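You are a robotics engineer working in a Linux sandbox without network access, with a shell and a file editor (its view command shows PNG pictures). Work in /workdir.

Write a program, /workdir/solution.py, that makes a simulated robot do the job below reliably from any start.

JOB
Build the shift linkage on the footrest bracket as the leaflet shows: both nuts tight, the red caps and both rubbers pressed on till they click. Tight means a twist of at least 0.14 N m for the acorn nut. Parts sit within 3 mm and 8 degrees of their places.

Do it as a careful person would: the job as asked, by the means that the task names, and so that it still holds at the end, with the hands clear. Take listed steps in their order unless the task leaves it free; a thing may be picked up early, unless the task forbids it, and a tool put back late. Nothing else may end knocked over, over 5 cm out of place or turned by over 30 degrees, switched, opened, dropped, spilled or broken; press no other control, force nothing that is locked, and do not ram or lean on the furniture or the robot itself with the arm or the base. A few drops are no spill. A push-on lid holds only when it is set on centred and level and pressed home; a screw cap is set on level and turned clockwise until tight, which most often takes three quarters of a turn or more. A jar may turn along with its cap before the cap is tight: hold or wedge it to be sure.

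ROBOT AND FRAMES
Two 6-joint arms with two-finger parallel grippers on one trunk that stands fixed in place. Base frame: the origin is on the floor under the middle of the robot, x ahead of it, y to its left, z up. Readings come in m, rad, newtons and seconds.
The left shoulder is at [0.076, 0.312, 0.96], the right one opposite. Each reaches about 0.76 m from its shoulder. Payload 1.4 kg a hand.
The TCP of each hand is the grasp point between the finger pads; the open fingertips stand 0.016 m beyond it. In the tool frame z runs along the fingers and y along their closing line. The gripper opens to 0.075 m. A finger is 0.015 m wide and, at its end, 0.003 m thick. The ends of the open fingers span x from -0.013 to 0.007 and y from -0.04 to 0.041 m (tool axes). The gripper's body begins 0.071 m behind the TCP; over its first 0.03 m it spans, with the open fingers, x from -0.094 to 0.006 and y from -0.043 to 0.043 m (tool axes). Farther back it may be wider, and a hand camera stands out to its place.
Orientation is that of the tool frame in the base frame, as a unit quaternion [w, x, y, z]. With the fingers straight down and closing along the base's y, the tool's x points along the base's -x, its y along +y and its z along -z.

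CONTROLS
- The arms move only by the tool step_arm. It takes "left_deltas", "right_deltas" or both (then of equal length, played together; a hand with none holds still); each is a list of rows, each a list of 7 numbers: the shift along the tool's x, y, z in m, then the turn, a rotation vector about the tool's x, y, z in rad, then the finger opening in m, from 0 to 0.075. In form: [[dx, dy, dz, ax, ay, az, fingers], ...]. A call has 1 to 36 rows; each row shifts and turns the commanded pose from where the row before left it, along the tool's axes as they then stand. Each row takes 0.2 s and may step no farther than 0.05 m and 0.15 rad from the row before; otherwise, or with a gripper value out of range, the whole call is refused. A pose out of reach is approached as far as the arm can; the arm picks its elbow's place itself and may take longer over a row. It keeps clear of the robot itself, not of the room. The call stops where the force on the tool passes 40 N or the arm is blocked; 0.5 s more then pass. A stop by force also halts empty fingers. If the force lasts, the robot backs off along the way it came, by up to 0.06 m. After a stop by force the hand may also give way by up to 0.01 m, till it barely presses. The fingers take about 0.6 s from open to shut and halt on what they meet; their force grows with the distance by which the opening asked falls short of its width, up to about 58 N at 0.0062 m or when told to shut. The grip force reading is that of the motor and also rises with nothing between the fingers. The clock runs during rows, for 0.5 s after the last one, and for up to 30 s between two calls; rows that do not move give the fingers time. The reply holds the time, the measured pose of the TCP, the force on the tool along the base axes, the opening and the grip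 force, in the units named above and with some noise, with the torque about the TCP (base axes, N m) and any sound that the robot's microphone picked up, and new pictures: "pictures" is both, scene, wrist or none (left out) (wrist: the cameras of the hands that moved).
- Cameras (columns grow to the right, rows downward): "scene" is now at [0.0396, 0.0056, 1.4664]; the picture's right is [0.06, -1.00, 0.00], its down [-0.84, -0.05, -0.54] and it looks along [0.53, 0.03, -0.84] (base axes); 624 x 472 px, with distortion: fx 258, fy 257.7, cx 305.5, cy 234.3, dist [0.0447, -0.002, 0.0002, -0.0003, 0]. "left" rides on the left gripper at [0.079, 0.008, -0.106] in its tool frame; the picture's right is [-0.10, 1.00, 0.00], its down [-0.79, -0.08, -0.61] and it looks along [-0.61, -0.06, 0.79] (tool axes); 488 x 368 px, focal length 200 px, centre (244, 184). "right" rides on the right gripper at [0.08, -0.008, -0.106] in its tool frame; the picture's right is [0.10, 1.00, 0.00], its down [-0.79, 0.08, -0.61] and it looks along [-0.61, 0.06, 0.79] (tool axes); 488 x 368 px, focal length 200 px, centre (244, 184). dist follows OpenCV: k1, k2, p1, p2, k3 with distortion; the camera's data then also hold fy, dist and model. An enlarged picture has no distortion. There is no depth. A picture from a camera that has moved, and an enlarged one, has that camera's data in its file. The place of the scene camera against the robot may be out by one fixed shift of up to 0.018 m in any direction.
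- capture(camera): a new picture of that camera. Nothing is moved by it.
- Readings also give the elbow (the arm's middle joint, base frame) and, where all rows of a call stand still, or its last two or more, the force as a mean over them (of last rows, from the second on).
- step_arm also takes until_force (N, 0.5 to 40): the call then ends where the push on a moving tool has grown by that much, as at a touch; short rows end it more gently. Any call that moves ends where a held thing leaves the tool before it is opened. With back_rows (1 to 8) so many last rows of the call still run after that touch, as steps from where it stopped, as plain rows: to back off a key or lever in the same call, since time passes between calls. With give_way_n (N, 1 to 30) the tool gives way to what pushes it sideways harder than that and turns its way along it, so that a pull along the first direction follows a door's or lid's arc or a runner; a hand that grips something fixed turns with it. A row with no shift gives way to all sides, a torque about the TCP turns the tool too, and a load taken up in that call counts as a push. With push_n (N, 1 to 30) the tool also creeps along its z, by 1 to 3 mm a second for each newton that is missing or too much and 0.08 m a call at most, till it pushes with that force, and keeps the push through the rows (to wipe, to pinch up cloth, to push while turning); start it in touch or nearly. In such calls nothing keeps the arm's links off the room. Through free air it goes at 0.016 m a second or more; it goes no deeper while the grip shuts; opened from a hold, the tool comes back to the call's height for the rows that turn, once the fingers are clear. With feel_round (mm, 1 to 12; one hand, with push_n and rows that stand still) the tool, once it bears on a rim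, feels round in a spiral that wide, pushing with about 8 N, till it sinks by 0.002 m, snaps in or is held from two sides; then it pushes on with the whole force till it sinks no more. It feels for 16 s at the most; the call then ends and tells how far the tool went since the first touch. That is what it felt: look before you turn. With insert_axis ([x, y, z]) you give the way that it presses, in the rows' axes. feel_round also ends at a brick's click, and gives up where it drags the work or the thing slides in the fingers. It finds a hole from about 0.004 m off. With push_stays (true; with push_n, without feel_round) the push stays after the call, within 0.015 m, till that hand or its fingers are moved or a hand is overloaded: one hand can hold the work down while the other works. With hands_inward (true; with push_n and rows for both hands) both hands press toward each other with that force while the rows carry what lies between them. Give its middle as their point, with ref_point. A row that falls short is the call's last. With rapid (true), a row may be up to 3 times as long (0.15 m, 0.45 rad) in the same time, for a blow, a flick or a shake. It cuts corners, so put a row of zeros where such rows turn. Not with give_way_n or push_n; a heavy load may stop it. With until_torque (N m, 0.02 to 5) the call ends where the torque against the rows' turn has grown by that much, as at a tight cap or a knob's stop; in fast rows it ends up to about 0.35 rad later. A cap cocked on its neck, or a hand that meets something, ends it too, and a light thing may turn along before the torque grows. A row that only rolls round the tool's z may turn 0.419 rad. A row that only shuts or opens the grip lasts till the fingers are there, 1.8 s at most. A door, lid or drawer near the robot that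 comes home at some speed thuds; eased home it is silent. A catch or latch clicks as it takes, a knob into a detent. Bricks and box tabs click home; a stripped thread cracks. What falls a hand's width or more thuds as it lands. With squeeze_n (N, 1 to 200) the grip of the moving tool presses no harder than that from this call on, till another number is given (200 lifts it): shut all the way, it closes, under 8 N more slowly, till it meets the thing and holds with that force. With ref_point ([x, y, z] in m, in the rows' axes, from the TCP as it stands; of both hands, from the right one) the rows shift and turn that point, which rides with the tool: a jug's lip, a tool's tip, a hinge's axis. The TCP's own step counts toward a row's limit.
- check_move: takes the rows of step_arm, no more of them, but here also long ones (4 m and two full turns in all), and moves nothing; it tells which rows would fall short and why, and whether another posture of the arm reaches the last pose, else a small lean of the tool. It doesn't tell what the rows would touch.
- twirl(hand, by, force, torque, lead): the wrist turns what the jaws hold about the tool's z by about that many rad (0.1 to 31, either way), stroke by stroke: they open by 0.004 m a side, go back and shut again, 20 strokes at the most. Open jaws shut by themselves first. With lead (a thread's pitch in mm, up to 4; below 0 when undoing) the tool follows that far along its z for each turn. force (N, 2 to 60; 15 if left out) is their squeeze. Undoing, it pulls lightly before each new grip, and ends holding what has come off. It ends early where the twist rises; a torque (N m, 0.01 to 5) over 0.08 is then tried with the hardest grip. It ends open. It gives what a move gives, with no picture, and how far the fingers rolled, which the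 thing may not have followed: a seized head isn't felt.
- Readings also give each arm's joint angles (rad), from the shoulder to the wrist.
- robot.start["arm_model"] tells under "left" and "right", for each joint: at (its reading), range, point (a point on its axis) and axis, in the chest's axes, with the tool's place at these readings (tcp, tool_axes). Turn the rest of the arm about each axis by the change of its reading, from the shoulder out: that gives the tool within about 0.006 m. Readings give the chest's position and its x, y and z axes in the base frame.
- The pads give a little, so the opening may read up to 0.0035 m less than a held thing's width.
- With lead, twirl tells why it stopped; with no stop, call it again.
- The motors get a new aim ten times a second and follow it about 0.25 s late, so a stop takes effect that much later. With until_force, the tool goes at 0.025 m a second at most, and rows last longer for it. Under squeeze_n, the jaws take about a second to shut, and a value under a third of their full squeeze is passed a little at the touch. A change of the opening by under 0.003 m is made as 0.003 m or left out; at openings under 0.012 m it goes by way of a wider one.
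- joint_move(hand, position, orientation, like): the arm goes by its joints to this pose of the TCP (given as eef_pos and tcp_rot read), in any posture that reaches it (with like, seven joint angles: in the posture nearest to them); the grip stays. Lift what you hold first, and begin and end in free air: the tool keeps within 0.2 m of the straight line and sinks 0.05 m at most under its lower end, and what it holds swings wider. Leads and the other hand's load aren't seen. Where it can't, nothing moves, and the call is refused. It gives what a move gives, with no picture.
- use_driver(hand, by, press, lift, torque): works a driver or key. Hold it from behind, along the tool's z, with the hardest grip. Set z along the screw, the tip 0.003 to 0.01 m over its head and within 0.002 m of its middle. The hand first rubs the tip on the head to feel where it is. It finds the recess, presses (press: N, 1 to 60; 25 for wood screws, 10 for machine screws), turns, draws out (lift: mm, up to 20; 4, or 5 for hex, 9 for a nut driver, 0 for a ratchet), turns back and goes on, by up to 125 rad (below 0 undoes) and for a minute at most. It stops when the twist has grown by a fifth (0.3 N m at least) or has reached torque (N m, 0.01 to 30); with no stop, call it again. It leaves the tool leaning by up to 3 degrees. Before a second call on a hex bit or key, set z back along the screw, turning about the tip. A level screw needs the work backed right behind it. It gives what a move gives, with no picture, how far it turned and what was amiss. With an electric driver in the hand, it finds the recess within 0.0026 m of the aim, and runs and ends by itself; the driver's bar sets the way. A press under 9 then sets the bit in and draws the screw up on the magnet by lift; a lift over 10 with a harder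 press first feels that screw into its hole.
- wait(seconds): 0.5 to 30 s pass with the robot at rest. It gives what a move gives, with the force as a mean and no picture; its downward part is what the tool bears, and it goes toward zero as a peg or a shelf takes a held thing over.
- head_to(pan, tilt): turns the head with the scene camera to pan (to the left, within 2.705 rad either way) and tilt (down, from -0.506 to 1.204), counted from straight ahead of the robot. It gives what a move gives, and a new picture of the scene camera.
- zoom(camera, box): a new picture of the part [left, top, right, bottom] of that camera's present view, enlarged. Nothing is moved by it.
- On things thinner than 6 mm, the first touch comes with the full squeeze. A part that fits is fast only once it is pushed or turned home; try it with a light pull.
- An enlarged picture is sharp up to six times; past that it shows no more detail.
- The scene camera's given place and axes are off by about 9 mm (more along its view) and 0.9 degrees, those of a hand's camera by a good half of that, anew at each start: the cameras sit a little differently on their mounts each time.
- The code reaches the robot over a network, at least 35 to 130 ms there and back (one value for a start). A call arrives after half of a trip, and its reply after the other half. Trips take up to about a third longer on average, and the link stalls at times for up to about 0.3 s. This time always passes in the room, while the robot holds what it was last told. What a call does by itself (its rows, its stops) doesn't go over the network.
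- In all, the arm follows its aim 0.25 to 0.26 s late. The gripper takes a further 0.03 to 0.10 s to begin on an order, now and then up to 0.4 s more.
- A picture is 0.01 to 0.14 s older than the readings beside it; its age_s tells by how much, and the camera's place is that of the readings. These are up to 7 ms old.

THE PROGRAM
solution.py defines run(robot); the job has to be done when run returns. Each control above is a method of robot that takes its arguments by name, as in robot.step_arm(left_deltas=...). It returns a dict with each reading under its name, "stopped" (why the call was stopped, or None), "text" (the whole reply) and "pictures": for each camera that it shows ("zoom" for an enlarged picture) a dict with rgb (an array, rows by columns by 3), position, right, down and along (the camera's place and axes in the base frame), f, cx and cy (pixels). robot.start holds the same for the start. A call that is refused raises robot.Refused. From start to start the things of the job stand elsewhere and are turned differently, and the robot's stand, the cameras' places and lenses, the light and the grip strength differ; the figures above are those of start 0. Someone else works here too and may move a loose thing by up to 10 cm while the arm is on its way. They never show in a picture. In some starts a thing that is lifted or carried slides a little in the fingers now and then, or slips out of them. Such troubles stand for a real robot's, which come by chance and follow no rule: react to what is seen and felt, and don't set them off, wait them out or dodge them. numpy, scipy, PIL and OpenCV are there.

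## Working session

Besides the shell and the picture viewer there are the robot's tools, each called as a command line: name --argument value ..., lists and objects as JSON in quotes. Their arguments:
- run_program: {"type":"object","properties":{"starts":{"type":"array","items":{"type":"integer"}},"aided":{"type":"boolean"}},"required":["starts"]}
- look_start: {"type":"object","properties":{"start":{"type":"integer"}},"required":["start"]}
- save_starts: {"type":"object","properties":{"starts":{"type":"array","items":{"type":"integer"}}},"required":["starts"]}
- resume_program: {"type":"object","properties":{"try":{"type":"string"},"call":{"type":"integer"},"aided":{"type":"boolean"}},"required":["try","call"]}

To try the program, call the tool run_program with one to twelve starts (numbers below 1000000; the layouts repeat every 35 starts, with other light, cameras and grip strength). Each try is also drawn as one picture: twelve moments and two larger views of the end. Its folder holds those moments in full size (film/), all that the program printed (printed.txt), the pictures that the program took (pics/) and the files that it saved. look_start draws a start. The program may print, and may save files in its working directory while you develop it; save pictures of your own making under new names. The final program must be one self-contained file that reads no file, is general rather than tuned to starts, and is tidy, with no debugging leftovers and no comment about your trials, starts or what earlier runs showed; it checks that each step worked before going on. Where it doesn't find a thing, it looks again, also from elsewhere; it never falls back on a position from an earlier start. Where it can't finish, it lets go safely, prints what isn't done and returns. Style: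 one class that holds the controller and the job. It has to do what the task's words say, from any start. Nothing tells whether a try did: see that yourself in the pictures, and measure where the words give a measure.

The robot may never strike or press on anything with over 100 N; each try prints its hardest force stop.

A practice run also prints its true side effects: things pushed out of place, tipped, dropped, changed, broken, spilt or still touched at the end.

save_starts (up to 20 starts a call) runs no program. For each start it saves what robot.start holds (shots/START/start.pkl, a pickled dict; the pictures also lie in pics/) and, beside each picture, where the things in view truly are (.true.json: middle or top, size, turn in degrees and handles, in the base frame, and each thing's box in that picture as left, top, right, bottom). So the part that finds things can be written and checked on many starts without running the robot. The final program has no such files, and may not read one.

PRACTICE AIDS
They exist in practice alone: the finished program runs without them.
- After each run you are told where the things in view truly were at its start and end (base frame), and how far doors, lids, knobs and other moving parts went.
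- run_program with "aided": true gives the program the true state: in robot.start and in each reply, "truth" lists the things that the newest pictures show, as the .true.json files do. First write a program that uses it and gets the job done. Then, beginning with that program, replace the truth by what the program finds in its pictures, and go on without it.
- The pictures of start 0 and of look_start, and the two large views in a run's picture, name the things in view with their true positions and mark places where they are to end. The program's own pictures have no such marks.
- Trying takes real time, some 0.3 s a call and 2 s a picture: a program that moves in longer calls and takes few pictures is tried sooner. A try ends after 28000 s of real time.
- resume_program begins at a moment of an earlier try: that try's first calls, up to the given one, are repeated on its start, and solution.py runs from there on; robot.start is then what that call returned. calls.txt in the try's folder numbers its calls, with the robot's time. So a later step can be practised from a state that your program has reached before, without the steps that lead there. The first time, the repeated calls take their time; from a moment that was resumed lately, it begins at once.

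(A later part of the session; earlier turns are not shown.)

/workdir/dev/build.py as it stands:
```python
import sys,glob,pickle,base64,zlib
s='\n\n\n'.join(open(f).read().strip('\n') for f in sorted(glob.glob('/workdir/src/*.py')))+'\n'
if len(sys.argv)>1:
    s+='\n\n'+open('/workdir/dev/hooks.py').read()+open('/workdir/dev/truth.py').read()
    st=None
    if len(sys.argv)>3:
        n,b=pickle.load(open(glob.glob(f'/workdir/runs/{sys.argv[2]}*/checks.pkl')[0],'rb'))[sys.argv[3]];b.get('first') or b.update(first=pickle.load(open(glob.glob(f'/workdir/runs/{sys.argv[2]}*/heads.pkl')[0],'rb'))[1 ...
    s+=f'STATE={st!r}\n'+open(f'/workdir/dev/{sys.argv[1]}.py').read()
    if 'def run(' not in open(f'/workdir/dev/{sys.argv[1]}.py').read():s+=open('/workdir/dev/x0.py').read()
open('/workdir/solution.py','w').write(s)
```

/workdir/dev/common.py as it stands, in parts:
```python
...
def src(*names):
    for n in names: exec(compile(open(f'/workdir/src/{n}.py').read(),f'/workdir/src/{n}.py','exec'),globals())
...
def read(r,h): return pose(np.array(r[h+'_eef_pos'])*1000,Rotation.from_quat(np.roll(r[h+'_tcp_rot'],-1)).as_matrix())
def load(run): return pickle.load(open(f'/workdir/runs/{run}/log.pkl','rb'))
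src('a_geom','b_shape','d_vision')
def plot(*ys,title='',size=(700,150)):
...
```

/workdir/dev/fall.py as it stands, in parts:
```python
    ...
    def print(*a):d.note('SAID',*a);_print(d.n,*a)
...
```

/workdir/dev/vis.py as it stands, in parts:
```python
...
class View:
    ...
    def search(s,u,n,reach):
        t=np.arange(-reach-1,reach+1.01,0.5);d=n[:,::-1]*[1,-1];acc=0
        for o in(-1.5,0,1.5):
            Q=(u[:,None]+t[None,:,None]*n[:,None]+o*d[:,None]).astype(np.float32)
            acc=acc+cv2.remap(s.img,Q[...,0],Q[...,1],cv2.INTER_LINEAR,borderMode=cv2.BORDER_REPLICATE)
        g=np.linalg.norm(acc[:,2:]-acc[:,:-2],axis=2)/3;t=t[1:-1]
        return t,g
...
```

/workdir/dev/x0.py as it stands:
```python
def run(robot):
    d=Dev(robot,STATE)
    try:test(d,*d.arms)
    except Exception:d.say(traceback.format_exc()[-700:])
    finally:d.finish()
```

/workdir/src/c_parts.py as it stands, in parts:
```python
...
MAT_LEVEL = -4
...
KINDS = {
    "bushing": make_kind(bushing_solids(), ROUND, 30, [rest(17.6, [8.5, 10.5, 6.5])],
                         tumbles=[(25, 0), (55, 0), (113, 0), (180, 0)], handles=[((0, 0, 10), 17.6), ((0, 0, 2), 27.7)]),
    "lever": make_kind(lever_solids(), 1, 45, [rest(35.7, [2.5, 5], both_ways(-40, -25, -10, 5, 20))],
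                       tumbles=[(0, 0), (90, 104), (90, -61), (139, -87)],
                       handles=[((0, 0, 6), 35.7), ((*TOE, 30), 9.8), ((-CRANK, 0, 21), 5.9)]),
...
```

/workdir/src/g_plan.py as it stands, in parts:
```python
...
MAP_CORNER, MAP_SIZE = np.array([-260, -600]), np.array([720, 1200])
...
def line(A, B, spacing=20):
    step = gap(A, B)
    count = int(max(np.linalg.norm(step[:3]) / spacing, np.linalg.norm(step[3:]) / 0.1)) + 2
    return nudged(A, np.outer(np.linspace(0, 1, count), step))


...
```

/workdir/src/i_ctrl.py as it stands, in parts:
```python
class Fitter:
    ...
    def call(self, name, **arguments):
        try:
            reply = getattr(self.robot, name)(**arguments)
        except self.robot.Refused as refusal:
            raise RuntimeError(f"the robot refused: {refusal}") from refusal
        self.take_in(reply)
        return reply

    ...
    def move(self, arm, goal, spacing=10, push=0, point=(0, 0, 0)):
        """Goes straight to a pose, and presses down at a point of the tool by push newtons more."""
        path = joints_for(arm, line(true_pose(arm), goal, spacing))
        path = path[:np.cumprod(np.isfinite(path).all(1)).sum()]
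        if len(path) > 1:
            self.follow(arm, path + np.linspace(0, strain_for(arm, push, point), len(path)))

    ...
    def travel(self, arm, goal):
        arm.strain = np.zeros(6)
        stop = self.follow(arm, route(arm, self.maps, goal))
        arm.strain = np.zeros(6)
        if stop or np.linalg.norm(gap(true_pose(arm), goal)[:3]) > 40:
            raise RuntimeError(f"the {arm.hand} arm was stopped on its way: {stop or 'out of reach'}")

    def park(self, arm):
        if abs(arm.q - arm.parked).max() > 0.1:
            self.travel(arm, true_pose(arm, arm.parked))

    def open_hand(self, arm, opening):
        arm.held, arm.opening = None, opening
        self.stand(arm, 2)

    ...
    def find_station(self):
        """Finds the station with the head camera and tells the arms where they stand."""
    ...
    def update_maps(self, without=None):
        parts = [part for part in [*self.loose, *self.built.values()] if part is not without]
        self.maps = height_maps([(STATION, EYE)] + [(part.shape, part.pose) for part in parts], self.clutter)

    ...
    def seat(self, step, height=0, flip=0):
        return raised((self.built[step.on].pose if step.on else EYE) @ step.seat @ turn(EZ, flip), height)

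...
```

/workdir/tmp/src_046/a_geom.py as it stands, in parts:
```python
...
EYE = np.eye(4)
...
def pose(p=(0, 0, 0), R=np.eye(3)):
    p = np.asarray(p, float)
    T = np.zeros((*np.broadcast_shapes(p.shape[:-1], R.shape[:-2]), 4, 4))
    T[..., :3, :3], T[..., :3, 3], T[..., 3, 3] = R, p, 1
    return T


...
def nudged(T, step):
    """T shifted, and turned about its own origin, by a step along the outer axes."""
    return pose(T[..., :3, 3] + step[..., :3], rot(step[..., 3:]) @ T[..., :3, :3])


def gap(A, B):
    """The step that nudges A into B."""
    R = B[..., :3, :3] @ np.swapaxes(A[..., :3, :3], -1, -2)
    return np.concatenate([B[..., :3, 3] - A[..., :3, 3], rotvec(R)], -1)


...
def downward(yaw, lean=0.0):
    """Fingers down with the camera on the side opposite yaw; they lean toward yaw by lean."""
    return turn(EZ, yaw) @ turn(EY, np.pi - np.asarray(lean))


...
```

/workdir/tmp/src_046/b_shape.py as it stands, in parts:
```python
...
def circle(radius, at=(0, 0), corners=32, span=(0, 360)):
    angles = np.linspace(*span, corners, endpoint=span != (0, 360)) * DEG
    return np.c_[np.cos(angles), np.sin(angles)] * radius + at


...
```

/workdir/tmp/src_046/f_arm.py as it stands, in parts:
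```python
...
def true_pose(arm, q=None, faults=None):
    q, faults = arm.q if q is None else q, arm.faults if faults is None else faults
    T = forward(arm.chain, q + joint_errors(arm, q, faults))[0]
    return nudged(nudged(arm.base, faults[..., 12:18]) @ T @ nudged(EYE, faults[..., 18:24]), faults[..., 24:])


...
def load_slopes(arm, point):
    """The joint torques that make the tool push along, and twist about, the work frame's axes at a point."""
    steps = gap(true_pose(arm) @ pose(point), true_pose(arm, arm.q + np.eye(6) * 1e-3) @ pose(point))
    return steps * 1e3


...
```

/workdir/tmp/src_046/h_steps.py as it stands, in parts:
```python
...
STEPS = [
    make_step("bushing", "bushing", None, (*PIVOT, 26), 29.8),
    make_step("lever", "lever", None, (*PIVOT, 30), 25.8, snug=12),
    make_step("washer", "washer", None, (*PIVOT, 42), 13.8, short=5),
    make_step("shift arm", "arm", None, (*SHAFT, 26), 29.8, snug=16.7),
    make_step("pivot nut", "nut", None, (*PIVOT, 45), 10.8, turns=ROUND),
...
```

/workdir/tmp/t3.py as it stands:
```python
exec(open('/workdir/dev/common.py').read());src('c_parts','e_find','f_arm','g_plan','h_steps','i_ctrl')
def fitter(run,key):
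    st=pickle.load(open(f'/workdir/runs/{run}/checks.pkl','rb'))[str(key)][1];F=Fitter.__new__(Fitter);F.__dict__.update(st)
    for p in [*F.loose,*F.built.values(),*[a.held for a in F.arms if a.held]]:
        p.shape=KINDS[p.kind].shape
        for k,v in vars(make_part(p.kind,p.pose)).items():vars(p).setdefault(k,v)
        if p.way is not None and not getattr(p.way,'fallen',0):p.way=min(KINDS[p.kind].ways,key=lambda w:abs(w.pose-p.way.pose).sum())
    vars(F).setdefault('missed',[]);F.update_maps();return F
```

```bash
cd /workdir; cp -r src tmp/src_047; ls dev tmp | tr '\n' ' '; cat > dev/fr.py <<'E'
def test(d,L,R):
    d.find_station();out=[]
    d.clutter=np.full(MAP_SIZE[::-1],MAT_LEVEL,np.int16);d.update_maps()
    rng=np.random.default_rng(1)
    for arm,T in((R,pose([-50,-100,150])@downward(0,0.5)),(L,pose([-5,40,150])@downward(-0.7,0.2))):
        d.travel(arm,T);d.open_hand(arm,20)
        rec=[]
        for k in range(160):
            step=np.r_[rng.normal(size=3)*1.5,rng.normal(size=3)*0.004]+0.3*gap(true_pose(arm),T)
            if k%40>=28:step=np.r_[0,0,-2.5*(1 if k%40<34 else -1),0,0,0]
            q0,s0=arm.q,arm.strain
            d.move(arm,nudged(true_pose(arm),step));q1=arm.q
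            if k%10==5:d.call('wait',seconds=1.5);arm.strain=arm.strain-(arm.q-q1)
            rec.append((q0,s0,q1,arm.q,arm.strain))
        out.append((np.array(rec),load_slopes(arm,[0,0,0])));d.park(arm)
    pickle.dump(out,open('fr.pkl','wb'))
E
python3 dev/build.py fr
```

```text
dev: base.py build.py bundle.py cmp.py cmp2.py common.py crop.py d1.py drop.py e1.py e2.py e3.py e4.py e5.py e6.py f1.py fall.py ff.py fg.py fp.py h2.py h3.py h4.py h5.py h6.py h7.py h8.py h9.py hd.py hooks.py k1.py k2.py k3.py k4.py k5.py k6.py k7.py k8.py k9.py lg.py lk.py lv.py lz.py m1.py m2.py m3.py m4.py m5.py m6.py n1.py n2.py n3.py n4.py n5.py p1.py p2.py p3.py probe.py q1.py q2.py q3.py r1.py r2.py refit.py s1.py s2.py show.py st.py steady.py sub.py truth.py vis.py x0.py x1.py x2.py x3.py x4.py x5.py x6.py  tmp: H.pkl a.png b.png c_parts_old.py e1.py e2.py ed1.py ed2.py ed3.py ed4.py ed5.py ed6.py ed7.py ed8.py fing.pkl hands0.pkl hands1.pkl heads.pkl n0.txt n1.txt o0 o0.txt o1 o1.txt obs2.pkl pr.pkl s0.png s1.png s10.png s11.png s12.png s13.png s14.png s15.png s16.png s17.png s18.png s19.png s2.png s3.png s4.png s5.png s6.png s7.png s8.png s9.png scene.pkl src_041 src_042 src_043 src_045 src_046 src_047 t.py t1.py t10.py t11.py t12.py t13.py t2.py t3.py t4.py t5.py t6.py t7.py t8.py t9.py 
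```

run_program --starts '[15,9]'

```text
start 15: the program ran to its end; ended at 368 s after 370 calls; force stops 0; side effects: none; picture: runs/048_start15/film.png
truly, at the start (base frame, m): pivot bushing middle [0.374, 0.183, 0.752], turned 115.0 degrees; shift lever middle [0.527, 0.252, 0.768], turned 106.0 degrees; thrust washer middle [0.39, 0.235, 0.759], turned -90.0 degrees; shift arm middle [0.374, -0.217, 0.76], turned 53.0 degrees; shift rod middle [0.585, -0.03, 0.764], turned -90.0 degrees; acorn nut middle [0.429, 0.163, 0.753], turned -94.0 degrees; acorn nut middle [0.551, -0.335, 0.753], turned -17.0 degrees; rod retaining cap middle [0.625, 0.197, 0.751], turned -111.0 degrees; rod retaining cap middle [0.59, -0.368, 0.747], turned -169.0 degrees; small toe rubber middle [0.522, -0.245, 0.754], turned -120.0 degrees; large foot peg rubber middle [0.6, -0.274, 0.76], turned 166.0 degrees; adjuster nut middle [0.436, -0.48, 0.752], turned -90.0 degrees; lock spring middle [0.437, -0.56, 0.756], turned -90.0 degrees; washer rest middle [0.39, 0.235, 0.751], turned -90.0 degrees; release parts board middle [0.473, -0.55, 0.75], turned -90.0 degrees; inner release ramp middle [0.497, -0.506, 0.752], turned 65.0 degrees
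truly, at the end (base frame, m): pivot bushing middle [0.374, 0.183, 0.752], turned 115.0 degrees; shift lever middle [0.527, 0.252, 0.768], turned 106.0 degrees; thrust washer middle [0.39, 0.235, 0.759], turned -90.0 degrees; shift arm middle [0.374, -0.217, 0.76], turned 53.0 degrees; shift rod middle [0.585, -0.03, 0.764], turned -90.0 degrees; acorn nut middle [0.429, 0.163, 0.753], turned -94.0 degrees; acorn nut middle [0.551, -0.335, 0.753], turned -17.0 degrees; rod retaining cap middle [0.625, 0.197, 0.751], turned -111.0 degrees; rod retaining cap middle [0.59, -0.368, 0.747], turned -169.0 degrees; small toe rubber middle [0.522, -0.245, 0.754], turned -120.0 degrees; large foot peg rubber middle [0.6, -0.274, 0.76], turned 166.0 degrees; adjuster nut middle [0.436, -0.48, 0.752], turned -90.0 degrees; lock spring middle [0.437, -0.56, 0.756], turned -90.0 degrees; release parts board middle [0.473, -0.55, 0.75], turned -90.0 degrees; inner release ramp middle [0.497, -0.506, 0.752], turned 65.0 degrees; outer release ramp middle [0.493, -0.605, 0.752], turned -90.0 degrees

start 9: the program ran to its end; ended at 193 s after 191 calls; force stops 0; side effects: none; picture: runs/048_start9/film.png
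truly, at the start (base frame, m): pivot bushing middle [0.433, 0.198, 0.752], turned 26.0 degrees; shift lever middle [0.578, 0.293, 0.768], turned -138.0 degrees; thrust washer middle [0.44, 0.285, 0.759], turned -90.0 degrees; shift arm middle [0.501, -0.169, 0.76], turned -98.0 degrees; shift rod middle [0.635, 0.02, 0.764], turned -90.0 degrees; acorn nut middle [0.564, 0.192, 0.753], turned 114.0 degrees; acorn nut middle [0.661, -0.251, 0.753], turned 68.0 degrees; rod retaining cap middle [0.702, 0.225, 0.747], turned -159.0 degrees; rod retaining cap middle [0.401, -0.309, 0.747], turned -136.0 degrees; small toe rubber middle [0.636, -0.153, 0.754], turned -173.0 degrees; large foot peg rubber middle [0.474, -0.343, 0.756], turned 106.0 degrees; washer rest middle [0.44, 0.285, 0.751], turned -90.0 degrees; adjuster nut middle [0.486, -0.43, 0.752], turned -90.0 degrees; footrest bracket middle [0.515, 0.03, 0.797], turned -90.0 degrees; blue job tray middle [0.54, 0.03, 0.746], turned -90.0 degrees; inner release ramp middle [0.547, -0.456, 0.752], turned 65.0 degrees
truly, at the end (base frame, m): pivot bushing middle [0.433, 0.198, 0.752], turned 26.0 degrees; shift lever middle [0.578, 0.293, 0.768], turned -138.0 degrees; thrust washer middle [0.44, 0.285, 0.759], turned -90.0 degrees; shift arm middle [0.501, -0.169, 0.76], turned -98.0 degrees; shift rod middle [0.635, 0.02, 0.764], turned -90.0 degrees; acorn nut middle [0.564, 0.192, 0.753], turned 114.0 degrees; acorn nut middle [0.661, -0.251, 0.753], turned 68.0 degrees; rod retaining cap middle [0.702, 0.225, 0.747], turned -159.0 degrees; rod retaining cap middle [0.401, -0.309, 0.747], turned -136.0 degrees; small toe rubber middle [0.636, -0.153, 0.754], turned -173.0 degrees; large foot peg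 rubber middle [0.474, -0.343, 0.756], turned 106.0 degrees; lock spring middle [0.487, -0.51, 0.756], turned -90.0 degrees; adjuster nut middle [0.486, -0.43, 0.752], turned -90.0 degrees; washer rest middle [0.44, 0.285, 0.751], turned -90.0 degrees; release parts board middle [0.523, -0.5, 0.75], turned -90.0 degrees; outer release ramp middle [0.543, -0.555, 0.752], turned -90.0 degrees
191 Traceback (most recent call last):
  File "solution.py", line 2249, in run
    try:test(d,*d.arms)
        ~~~~^^^^^^^^^^^
  File "solution.py", line 2236, in test
    d.travel(arm,T);d.open_hand(arm,20)
    ~~~~~~~~^^^^^^^
  File "solution.py", line 1493, in travel
    stop = self.follow(arm, route(arm, self.maps, goal))
                            ~~~~~^^^^^^^^^^^^^^^^^^^^^^
  File "solution.py", line 1346, in route
    raise RuntimeError(f"the {arm.hand} arm finds no free way")
RuntimeError: the left arm finds no free way
```

```bash
cd /workdir; cat > tmp/t14.py <<'E'
import pickle,numpy as np
np.set_printoptions(suppress=True,precision=1,linewidth=200)
out=pickle.load(open('runs/048_start15/fr.pkl','rb'))
rec,J=out[0]
print(J[:,:3].T)
for k in range(20,64):
    q0,s0,q1,q2,s2=rec[k]
    da=(q2+s2)-(q0+s0)
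    print(k,'daim',(da*1e3)[:5],'dq',((q1-q0)*1e3)[:5],'strain',(s2*1e3)[:5],'creep' if k%10==5 else '',((q2-q1)*1e3)[:5] if k%10==5 else '')
E
python3 tmp/t14.py
```

```text
[[-177.1  -68.1 -288.7 -202.    74.9   -0.4]
 [ 351.1  -38.3 -162.1 -113.4 -148.9   44. ]
 [  -0.  -370.5 -294.6  -65.    16.1    0.4]]
20 daim [-11.3  11.9  -4.5   0.   -9.8] dq [-5.6  6.5 -0.1 -5.  -1.6] strain [-12.7  13.4 -12.5  -1.8  -9.8]  
21 daim [ 7.8 -6.2  9.3 -2.4  4.2] dq [ 5.   0.7 -0.6  0.8  1.7] strain [-9.9  6.5 -2.6 -5.  -7.3]  
22 daim [ 4.5 -3.7  1.3  4.4  6.5] dq [-0.8 -0.6  4.6  0.3 -0.4] strain [-4.7  3.4 -5.8 -0.8 -0.4]  
23 daim [-5.6 -6.9 10.9 -9.2 -7. ] dq [-0.1  0.8  1.2 -0.  -1.6] strain [-10.2  -4.3   3.8 -10.   -5.8]  
24 daim [-2.3 -2.  -2.7  3.6 -0.7] dq [-2.6 -9.6 11.2 -7.8 -2.2] strain [ -9.9   3.3 -10.1   1.4  -4.3]  
25 daim [-1.1  2.8 -2.5 -2.4  0.8] dq [-3.2 -0.9  2.8 -4.8 -1.5] strain [ -8.3   6.9 -14.4   2.8  -2.3] creep [ 0.5  0.1 -1.   1.   0.2]
26 daim [ 4.7  1.4  4.7 -1.   1.4] dq [ 4.6  0.5  1.9 -2.6 -0.2] strain [ -8.1   7.8 -11.7   4.4  -0.8]  
27 daim [  0.2  -1.3 -12.1  20.1  -4.8] dq [ 0.4 -0.8 -6.8 18.4  2.5] strain [ -8.3   7.3 -17.    6.1  -8.1]  
28 daim [ 0.   3.8  5.8 -9.6  0. ] dq [ 0.6  1.3 -1.2 -0.7 -1. ] strain [ -8.9   9.8 -10.1  -2.8  -7.1]  
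29 daim [ 0.   3.8  5.8 -9.6  0. ] dq [-1.1  1.2  3.9 -7.8 -0.9] strain [-7.8 12.5 -8.2 -4.6 -6.2]  
30 daim [ 0.   3.9  5.8 -9.6  0. ] dq [ 0.   3.8  7.  -9.2 -1.3] strain [-7.8 12.6 -9.4 -5.1 -4.9]  
31 daim [ 0.   4.   5.7 -9.6  0. ] dq [-0.1  5.3  0.5 -7.4  1.3] strain [-7.7 11.2 -4.2 -7.3 -6.1]  
32 daim [ 0.   4.   5.6 -9.6  0. ] dq [ 0.2  5.2  5.9 -9.6 -1.2] strain [-7.9 10.  -4.5 -7.3 -4.9]  
33 daim [ 0.   4.1  5.5 -9.6  0. ] dq [  1.3   4.4   9.1 -10.5   1.4] strain [-9.2  9.7 -8.2 -6.3 -6.3]  
34 daim [ 0.  -4.2 -5.5  9.6  0. ] dq [-1.3 -0.5 -0.2  0.4 -0.5] strain [ -7.9   6.1 -13.4   2.8  -5.8]  
35 daim [ 0.  -4.2 -5.5  9.6  0. ] dq [ 0.8  0.6 -6.1  5.6  0.3] strain [ -8.8   0.8 -12.1   6.6  -6.1] creep [ 0.1  0.5 -0.6  0.2  0. ]
36 daim [ 0.  -4.1 -5.5  9.6  0. ] dq [ 0.  -1.7 -2.   9.5  1.5] strain [ -8.8  -1.6 -15.6   6.7  -7.6]  
37 daim [ 0.  -4.1 -5.5  9.6  0. ] dq [ 1.4 -1.6 -8.9 12.6 -0.3] strain [-10.1  -4.1 -12.3   3.6  -7.3]  
38 daim [ 0.  -4.  -5.6  9.6  0. ] dq [  0.3  -5.2 -10.7  14.2   1. ] strain [-10.5  -2.9  -7.2  -1.   -8.3]  
39 daim [ 0.  -3.8 -5.8  9.6  0. ] dq [-0.8 -8.1  0.7  7.2 -0.3] strain [ -9.7   1.4 -13.7   1.4  -8. ]  
40 daim [  0.8   4.2 -15.4  16.7   3.7] dq [ -3.5   0.7 -17.   19.3  -2.8] strain [ -5.5   4.8 -12.1  -1.2  -1.5]  
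41 daim [ 6.9 -8.4 12.4 -9.9  3.6] dq [ 9.1 -4.2  1.7 -2.7  4.2] strain [-7.7  0.6 -1.4 -8.4 -2. ]  
42 daim [-2.9 -5.4  3.6 -4.9  2.7] dq [-4.4 -8.4 11.9 -9.6  1.2] strain [-6.1  3.5 -9.7 -3.7 -0.4]  
43 daim [ -0.6  -0.5   8.  -16.3   2.8] dq [  2.1  -2.3   6.8 -14.5  -0.9] strain [-8.8  5.3 -8.6 -5.4  3.3]  
44 daim [-5.9  0.7 -3.7  6.9 -1.8] dq [-5.2  0.  -0.9  1.1  0.3] strain [ -9.5   6.  -11.3   0.4   1.2]  
45 daim [ -0.5  -0.7  17.2 -22.9  -7.5] dq [ -1.1   0.3  10.9 -18.6  -0.1] strain [-8.7  5.2 -5.3 -3.8 -6.1] creep [-0.2 -0.2  0.2 -0.1 -0.1]
46 daim [-2.1 10.7 -8.   2.2 -3.9] dq [-2.1  6.6 -1.5 -2.5 -9. ] strain [ -8.7   9.3 -11.8   0.8  -1. ]  
47 daim [ 3.8  1.9 -3.7  5.1  3.3] dq [ 0.7 -0.5 -0.   0.2  0.6] strain [ -5.6  11.8 -15.5   5.7   1.7]  
48 daim [ 1.9 -6.5  7.8 -0.6 -1.8] dq [ 1.9  0.4 -1.1  4.2  1.5] strain [-5.6  4.8 -6.6  0.9 -1.6]  
49 daim [ -0.7   6.2 -11.5  12.   -3.2] dq [ 3.7 -0.2  2.3  2.7  0.7] strain [ -9.9  11.3 -20.4  10.1  -5.4]  
50 daim [ 2.  -0.7 -3.4  6.4  5.5] dq [-2.   0.5 -5.4  4.7 -0.4] strain [ -5.9  10.1 -18.4  11.9   0.5]  
51 daim [ -4.1   2.4 -10.1   2.6  -4.6] dq [ -2.    3.7 -12.6   4.9   0.9] strain [ -7.9   8.8 -15.9   9.6  -4.9]  
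52 daim [ 1.3 -8.9 12.5 -7.3  5.1] dq [ 1.2 -0.2  0.2  0.3  0.4] strain [-7.8  0.1 -3.7  2.  -0.3]  
53 daim [11.7 -5.7  5.4  2.  10.9] dq [ 7.2 -4.5  8.   0.1  2.7] strain [-3.2 -1.2 -6.3  3.9  7.9]  
54 daim [-4.  -3.3  7.2 -6.9 -0.1] dq [ 2.8 -3.2  4.5  1.1 13. ] strain [-10.1  -1.3  -3.6  -4.   -5.2]  
55 daim [ -2.8   8.6 -19.3  14.5   0. ] dq [-2.8  1.9 -5.2  4.6 -1.7] strain [-12.6   5.8 -17.2   6.   -5.5] creep [ 2.5 -0.5 -0.5 -0.2  2. ]
56 daim [  3.3   8.9   1.5 -15.   -0.4] dq [ 0.4  5.4 -3.4 -3.  -2. ] strain [ -9.7   9.4 -12.3  -6.   -3.9]  
57 daim [-1.7 -9.2  6.8  2.1 -2.8] dq [-0.3 -1.8  2.7 -3.   1.5] strain [-11.2   2.1  -8.3  -0.9  -8.1]  
58 daim [  4.2   4.  -10.7  13.9   2.9] dq [ 2.3  1.6 -2.6  4.5  1.2] strain [ -9.2   4.5 -16.4   8.5  -6.3]  
59 daim [ -4.3   3.3 -14.5  14.3  -0.6] dq [-3.1  1.7 -8.2  6.  -0.9] strain [-10.5   6.  -22.7  16.8  -6. ]  
60 daim [ 0.1  5.5 -4.5 -2.1 -3.9] dq [ -0.9   2.7 -12.5   7.1  -5.2] strain [ -9.4   8.8 -14.8   7.6  -4.7]  
61 daim [-9.8  1.2 -6.3 11.4 -8.1] dq [-5.9 -0.3 -0.4  4.6 -1.3] strain [-13.4  10.3 -20.6  14.5 -11.5]  
62 daim [ 7.4  4.7  2.4 -3.5  3.3] dq [ 1.1  6.4 -3.4  5.5 -2. ] strain [ -7.1   8.6 -14.8   5.4  -6.2]  
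63 daim [ 0.6 -8.8 10.6 -8.7 -6.3] dq [ 2.8  1.3 -1.2 -0.6 -1. ] strain [ -9.3  -1.5  -2.9  -2.6 -11.6]  
```

```bash
cd /workdir; cat > tmp/t14.py <<'E'
import pickle,numpy as np,cv2
np.set_printoptions(suppress=True,precision=2,linewidth=200)
out=pickle.load(open('runs/048_start15/fr.pkl','rb'))
img=np.full((600,1500,3),255,np.uint8)
for r,(rec,J) in enumerate(out):
    q0,s0,q1,q2,s2=np.moveaxis(rec,1,0)*1e3
    da=(q2+s2)-(q0+s0);dq=q1-q0;c=s2.mean(0);pre=s0+da-c
    print('creep',(q2-q1)[5::10].std(0),'strain sd',s2.std(0))
    for j in range(5):
        A=np.c_[da[:,j],s0[:,j]-c[j]];w=np.linalg.lstsq(A,dq[:,j],rcond=None)[0];print(j,w,'res',(dq[:,j]-A@w).std().round(2),'dq sd',dq[:,j].std().round(2))
        o=np.array([150+300*j,150+300*r]);cv2.line(img,tuple(o-[140,0]),tuple(o+[140,0]),(0,0,0));cv2.line(img,tuple(o-[0,140]),tuple(o+[0,140]),(0,0,0));cv2.line(img,tuple(o+[-140,140]),tuple(o+[140,-140]),(200,200,200))
        for k in range(len(dq)):cv2.circle(img,tuple((o+[pre[k,j]*5,-dq[k,j]*5]).astype(int)),2,(255,0,0) if k%40<28 else (0,0,255),-1)
cv2.imwrite('tmp/a.png',img)
E
python3 tmp/t14.py
```

```text
creep [0.84 0.76 1.16 1.31 0.75 0.71] strain sd [2.6  5.2  5.6  5.61 4.15 3.73]
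0 [0.69 0.43] res 1.68 dq sd 3.38
1 [0.45 0.4 ] res 2.03 dq sd 4.08
2 [0.51 0.68] res 3.18 dq sd 6.87
3 [0.64 0.57] res 3.38 dq sd 8.11
4 [0.52 0.39] res 2.37 dq sd 3.73
creep [0.97 1.92 4.08 2.71 0.56 0.89] strain sd [ 2.04  7.05 11.7   8.13  3.04  3.65]
0 [0.63 0.33] res 1.18 dq sd 2.36
1 [0.64 0.52] res 4.25 dq sd 9.23
2 [0.82 0.53] res 8.84 dq sd 21.61
3 [0.78 0.57] res 5.91 dq sd 14.56
4 [0.43 0.32] res 1.55 dq sd 2.28
```

View /workdir/tmp/a.png

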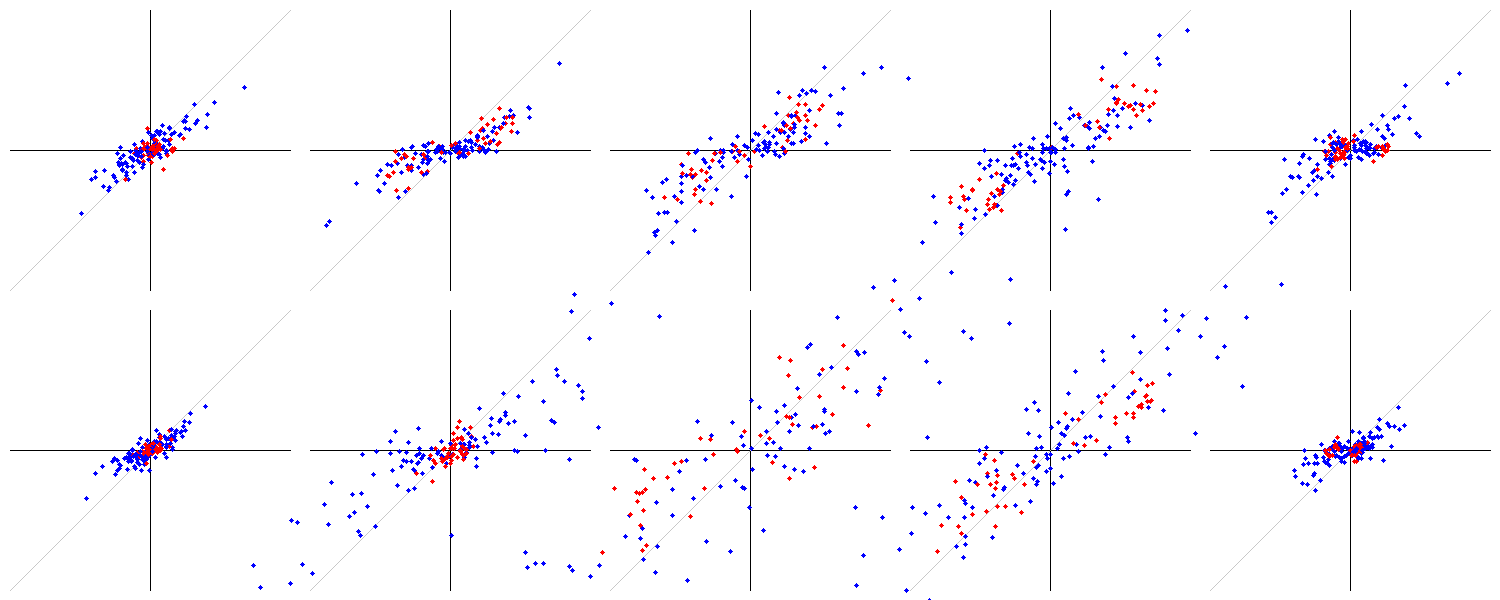

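```bash
cd /workdir; ls runs | tr '\n' ' '; cat dev/common.py | head -20; cat > tmp/t15.py <<'E'
exec(open('/workdir/dev/common.py').read());import re
for f in('c_parts','d_vision','e_find','f_arm','g_plan','h_steps'):src(f)
rows=[]
for d in sorted(glob.glob('/workdir/runs/04[357]*/log.txt')):
    try:C=pickle.load(open(d.replace('log.txt','checks.pkl'),'rb'))
    except Exception as e:continue
    step=None;looks=[];k=0
    for l in open(d):
        if m:=re.search(r'PLACE (.*)',l):step=[s for s in STEPS if s.name==m[1].strip()][0];looks=[];k=0
        elif 'look sc' in l:looks.append(l.split()[0])
        elif (m:=re.search(r'TAP (\d+) (\w+)',l)) and step and step.kind!='rod':
            E=[]
            for n in looks:
                st=C[n][1];a=[a for a in st['arms'] if a.held]
                if not a:continue
                a=a[0];seat=(st['built'][step.on].pose if step.on else EYE)@step.seat;P=true_pose(a)@a.held.pose
                if a.held.doubt is None:E.append(P[:3,3]-seat[:3,3])
            E=np.array(E);looks=[]
            if len(E):
                h=step.entry if E[0,2]>step.entry-1 else step.snug
                i=np.flatnonzero(E[:,2]<h+2.2)
                ok=m[2]=='True'
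                e=E[i[0]] if len(i) else E[-1]
                if ok:e=E[E[:,2]>h-0.3][-1] if (E[:,2]>h-0.3).any() else e
                rows.append((step.kind,h==step.entry,k,ok,np.hypot(*e[:2]),d.split('/')[-2],e.round(1),E[-1].round(1)-[0,0,h]))
            k=0 if m[2]=='True' else k+1
pickle.dump(rows,open('tmp/taps.pkl','wb'))
for kind in KINDS:
  for ent in(True,False):
    R=[r for r in rows if r[0]==kind and r[1]==ent]
    if R:print(kind,ent,len(R),*[f"{a}-{b}: {sum(r[3] for r in R if a<=r[4]<b)}/{sum(1 for r in R if a<=r[4]<b)}" for a,b in((0,.7),(.7,1.2),(1.2,1.8),(1.8,9))],'| by tap',*[f"{sum(r[3] for r in R if r[2]==k)}/{sum(1 for r in R if r[2]==k)}" for k in range(7)])
E
OMP_NUM_THREADS=1 python3 tmp/t15.py
```

```text
002_start0 003_start0 004_start0 005_start0 006_start1 006_start2 006_start3 007_start11 007_start13 007_start14 007_start15 007_start17 007_start5 007_start6 007_start8 008_start0 009_start0 009_start17 010_start0 011_start1 012_start1 013_start1 014_start1 015_start1 016_start1 017_start1 018_start1 019_start1 020_start1 021_start1 022_start1 023_start1 024_start1 025_start1 026_start1 027_start1 028_start1 029_start1 030_start1 031_start1 032_start1 033_start1 034_start1 035_start1 036_start1 037_start7 038_start1 039_start1 040_start1 041_start0 041_start2 041_start3 041_start5 042_start10 042_start11 042_start2 042_start4 042_start5 042_start6 042_start8 042_start9 043_start10 043_start12 043_start7 044_start12 045_start12 045_start13 045_start14 045_start15 045_start4 045_start6 045_start8 045_start9 046_start0 046_start1 046_start2 046_start3 047_start12 047_start13 047_start15 047_start16 047_start4 047_start6 047_start8 047_start9 048_start15 048_start9 old0 old1 import sys,pickle,glob,os,time,warnings
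import numpy as np
np.set_printoptions(suppress=True,precision=2,linewidth=200)
def src(*names):
    for n in names: exec(compile(open(f'/workdir/src/{n}.py').read(),f'/workdir/src/{n}.py','exec'),globals())
def save(fn,im): cv2.imwrite('/workdir/tmp/'+fn,im[...,::-1])
def tile(ims,cols):
    h=max(i.shape[0] for i in ims);w=max(i.shape[1] for i in ims);rows=-(-len(ims)//cols)
    M=np.zeros((h*rows,w*cols,3),np.uint8)
    for k,i in enumerate(ims):M[k//cols*h:k//cols*h+i.shape[0],k%cols*w:k%cols*w+i.shape[1]]=i
    return M
def draw(v,items,scale=1.5):
    im=cv2.resize(v.rgb,None,fx=scale,fy=scale,interpolation=cv2.INTER_CUBIC)
    for u,col in items:
        for p in u: cv2.circle(im,tuple(np.round(((p+.5)*scale-.5)*16).astype(int)),11,col,-1,cv2.LINE_AA,4)
    return im
def read(r,h): return pose(np.array(r[h+'_eef_pos'])*1000,Rotation.from_quat(np.roll(r[h+'_tcp_rot'],-1)).as_matrix())
def load(run): return pickle.load(open(f'/workdir/runs/{run}/log.pkl','rb'))
src('a_geom','b_shape','d_vision')
def plot(*ys,title='',size=(700,150)):
bushing True 15 0-0.7: 4/4 0.7-1.2: 8/8 1.2-1.8: 2/2 1.8-9: 1/1 | by tap 15/15 0/0 0/0 0/0 0/0 0/0 0/0
lever True 14 0-0.7: 3/3 0.7-1.2: 4/4 1.2-1.8: 3/3 1.8-9: 4/4 | by tap 14/14 0/0 0/0 0/0 0/0 0/0 0/0
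lever False 16 0-0.7: 5/6 0.7-1.2: 5/6 1.2-1.8: 3/3 1.8-9: 1/1 | by tap 12/14 2/2 0/0 0/0 0/0 0/0 0/0
washer True 17 0-0.7: 3/5 0.7-1.2: 8/9 1.2-1.8: 3/3 1.8-9: 0/0 | by tap 11/14 3/3 0/0 0/0 0/0 0/0 0/0
arm True 14 0-0.7: 5/5 0.7-1.2: 4/4 1.2-1.8: 3/3 1.8-9: 2/2 | by tap 14/14 0/0 0/0 0/0 0/0 0/0 0/0
arm False 14 0-0.7: 4/4 0.7-1.2: 7/7 1.2-1.8: 3/3 1.8-9: 0/0 | by tap 14/14 0/0 0/0 0/0 0/0 0/0 0/0
nut True 33 0-0.7: 9/12 0.7-1.2: 10/12 1.2-1.8: 6/7 1.8-9: 1/2 | by tap 22/26 2/4 1/2 1/1 0/0 0/0 0/0
cap True 41 0-0.7: 5/11 0.7-1.2: 13/18 1.2-1.8: 1/5 1.8-9: 0/7 | by tap 12/20 2/8 3/6 1/3 1/2 0/1 0/1
peg rubber True 14 0-0.7: 1/2 0.7-1.2: 4/4 1.2-1.8: 0/5 1.8-9: 2/3 | by tap 5/7 0/2 1/2 0/1 0/1 1/1 0/0
toe rubber True 4 0-0.7: 1/1 0.7-1.2: 0/0 1.2-1.8: 1/1 1.8-9: 2/2 | by tap 4/4 0/0 0/0 0/0 0/0 0/0 0/0
```

```bash
cd /workdir; grep -l feel_round dev/*.py tmp/src_*/* 2>/dev/null | tr '\n' ' '; grep -h "feel_round" runs/0[0-4]*/log.txt 2>/dev/null | sed -e 's/cmd.*w [0-9.]*\/[0-9]*//' -e "s/'insert_axis[^]]*]//" | cut -c1-260 | head -24; grep -c feel_round runs/0[0-4]*/log.txt | grep -v ':0' | tr '\n' ' '; python3 - <<'E'
import pickle
for r in pickle.load(open('/workdir/tmp/taps.pkl','rb')):
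    if r[0] in('cap','peg rubber') and (not r[3] or r[2]):print(r[0][:3],r[2],int(r[3]),r[5][:3]+r[5][9:],r[6][:2],r[7].round(1))
E
```

```text
dev/x6.py  510 step l 3  {'push_n': 6, 'feel_round': 4, }  the left tool went since the first touch: [-0.0003, 0.0, 0.0001]
 528 step l 3  {'push_n': 6, 'feel_round': 4, }  the left tool went since the first touch: [-0.0002, 0.0, 0.0001]
 545 step l 3  {'push_n': 6, 'feel_round': 4, }  the left tool went since the first touch: [-0.0002, 0.0, 0.0001]
 562 step l 3  {'push_n': 6, 'feel_round': 4, }  the left tool went since the first touch: [-0.0001, -0.0001, -0.0022]
 631 step l 3  {'push_n': 6, 'feel_round': 10, }  the left tool went since the first touch: [-0.0002, 0.005, -0.0001]
 650 step l 3  {'push_n': 6, 'feel_round': 10, }  the left tool went since the first touch: [0.001, 0.0006, 0.0002]
 672 step l 3  {'push_n': 6, 'feel_round': 10, }  the left tool went since the first touch: [-0.0007, 0.0042, -0.002]
 692 step l 3  {'push_n': 6, 'feel_round': 10, }  the left tool went since the first touch: [-0.0011, 0.0041, -0.0015]
 720 step l 3  {'push_n': 6, 'feel_round': 10, }  the left tool went since the first touch: [-0.0005, 0.0058, -0.0001]
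 740 step l 3  {'push_n': 6, 'feel_round': 10, }  the left tool went since the first touch: [0.0008, 0.0035, 0.0002]
runs/035_start1/log.txt:4 runs/036_start1/log.txt:6 cap 0 0 04712 [0.5 0.5] [ 1.2 -1.2 -0.2]
cap 1 0 04712 [-0.9  0.5] [ 2.  -0.6 -0.5]
cap 2 0 04712 [ 1.3 -1.4] [ 1.5 -1.1 -0.4]
cap 3 0 04712 [ 0.2 -0.7] [ 2.3 -0.6 -0.8]
cap 4 1 04712 [ 0.9 -0.4] [-0.3  0.6 -6. ]
cap 0 0 04715 [1.5 1. ] [1.4 0.8 1.8]
cap 1 0 04715 [2.5 2.7] [1.9 2.1 1.9]
cap 2 0 04715 [2.9 1.7] [3.  1.6 1.4]
cap 3 0 04715 [1.6 0.5] [1.6 0.2 2.1]
cap 4 0 04715 [ 0.8 -0. ] [1.5 0.4 1.3]
cap 5 0 04715 [ 0.6 -0.5] [2.3 0.4 1.7]
cap 6 0 04715 [2.2 0.8] [2.2 0.8 2.5]
cap 0 0 04715 [2.8 1.8] [3.6 0.9 1.9]
cap 1 0 04715 [2.2 1.8] [2.2 0.9 2.2]
cap 2 0 04715 [-0.4  0.5] [2.1 1.7 2. ]
cap 3 1 04715 [-0.9  0.6] [-1.4  0.4 -5.4]
peg 0 0 04715 [-0.2  0.5] [ 0.2 -0.6  0.1]
peg 1 0 04715 [-0.4  1.4] [-0.2  0.7 -0.1]
peg 2 1 04715 [-0.9 -1.8] [ -4.2  -1.  -15.6]
cap 0 0 0474 [ 0.2 -1.5] [ 3.7 -3.1  0.7]
cap 1 0 0474 [-0.  -0.2] [-0.2  0.1  0.5]
cap 2 1 0474 [-0.8  0. ] [ 0.2  0.7 -4. ]
cap 0 0 0474 [-0.2  0.3] [-1.2 -0.7 -0.8]
cap 1 0 0474 [-1.9 -1.9] [-0.7 -0.9 -0.8]
cap 2 1 0474 [ 0.7 -1.1] [ 0.1 -0.1 -6.2]
cap 0 0 0476 [-0.5 -0.4] [ 0.6 -1.2  1.6]
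cap 1 1 0476 [ 0.4 -0.7] [-1.3  0.7 -4.4]
cap 0 0 0476 [ 0.5 -0.4] [0.6 4.  0.8]
cap 1 1 0476 [0.6 0.8] [-0.6 -0.2 -3.8]
cap 0 0 0479 [0.5 0.3] [0.7 0.5 1.8]
cap 1 0 0479 [ 0.9 -1.1] [ 2.1 -0.7  1.9]
cap 2 1 0479 [-0.6  0.4] [-2.1  0.7 -4.8]
peg 0 0 0479 [-2.   4.3] [ 0.3  0.  -3.2]
peg 1 0 0479 [-0.9  1.1] [-0.3  1.5 -1.1]
peg 2 0 0479 [1.2 1. ] [1.2 1.  2.3]
peg 3 0 0479 [-1.2  0.4] [0.2 0.6 1.2]
peg 4 0 0479 [-1.1  0.9] [-0.5  1.4 -5. ]
peg 5 1 0479 [-0.7  0.9] [ -4.   -1.1 -12. ]
```

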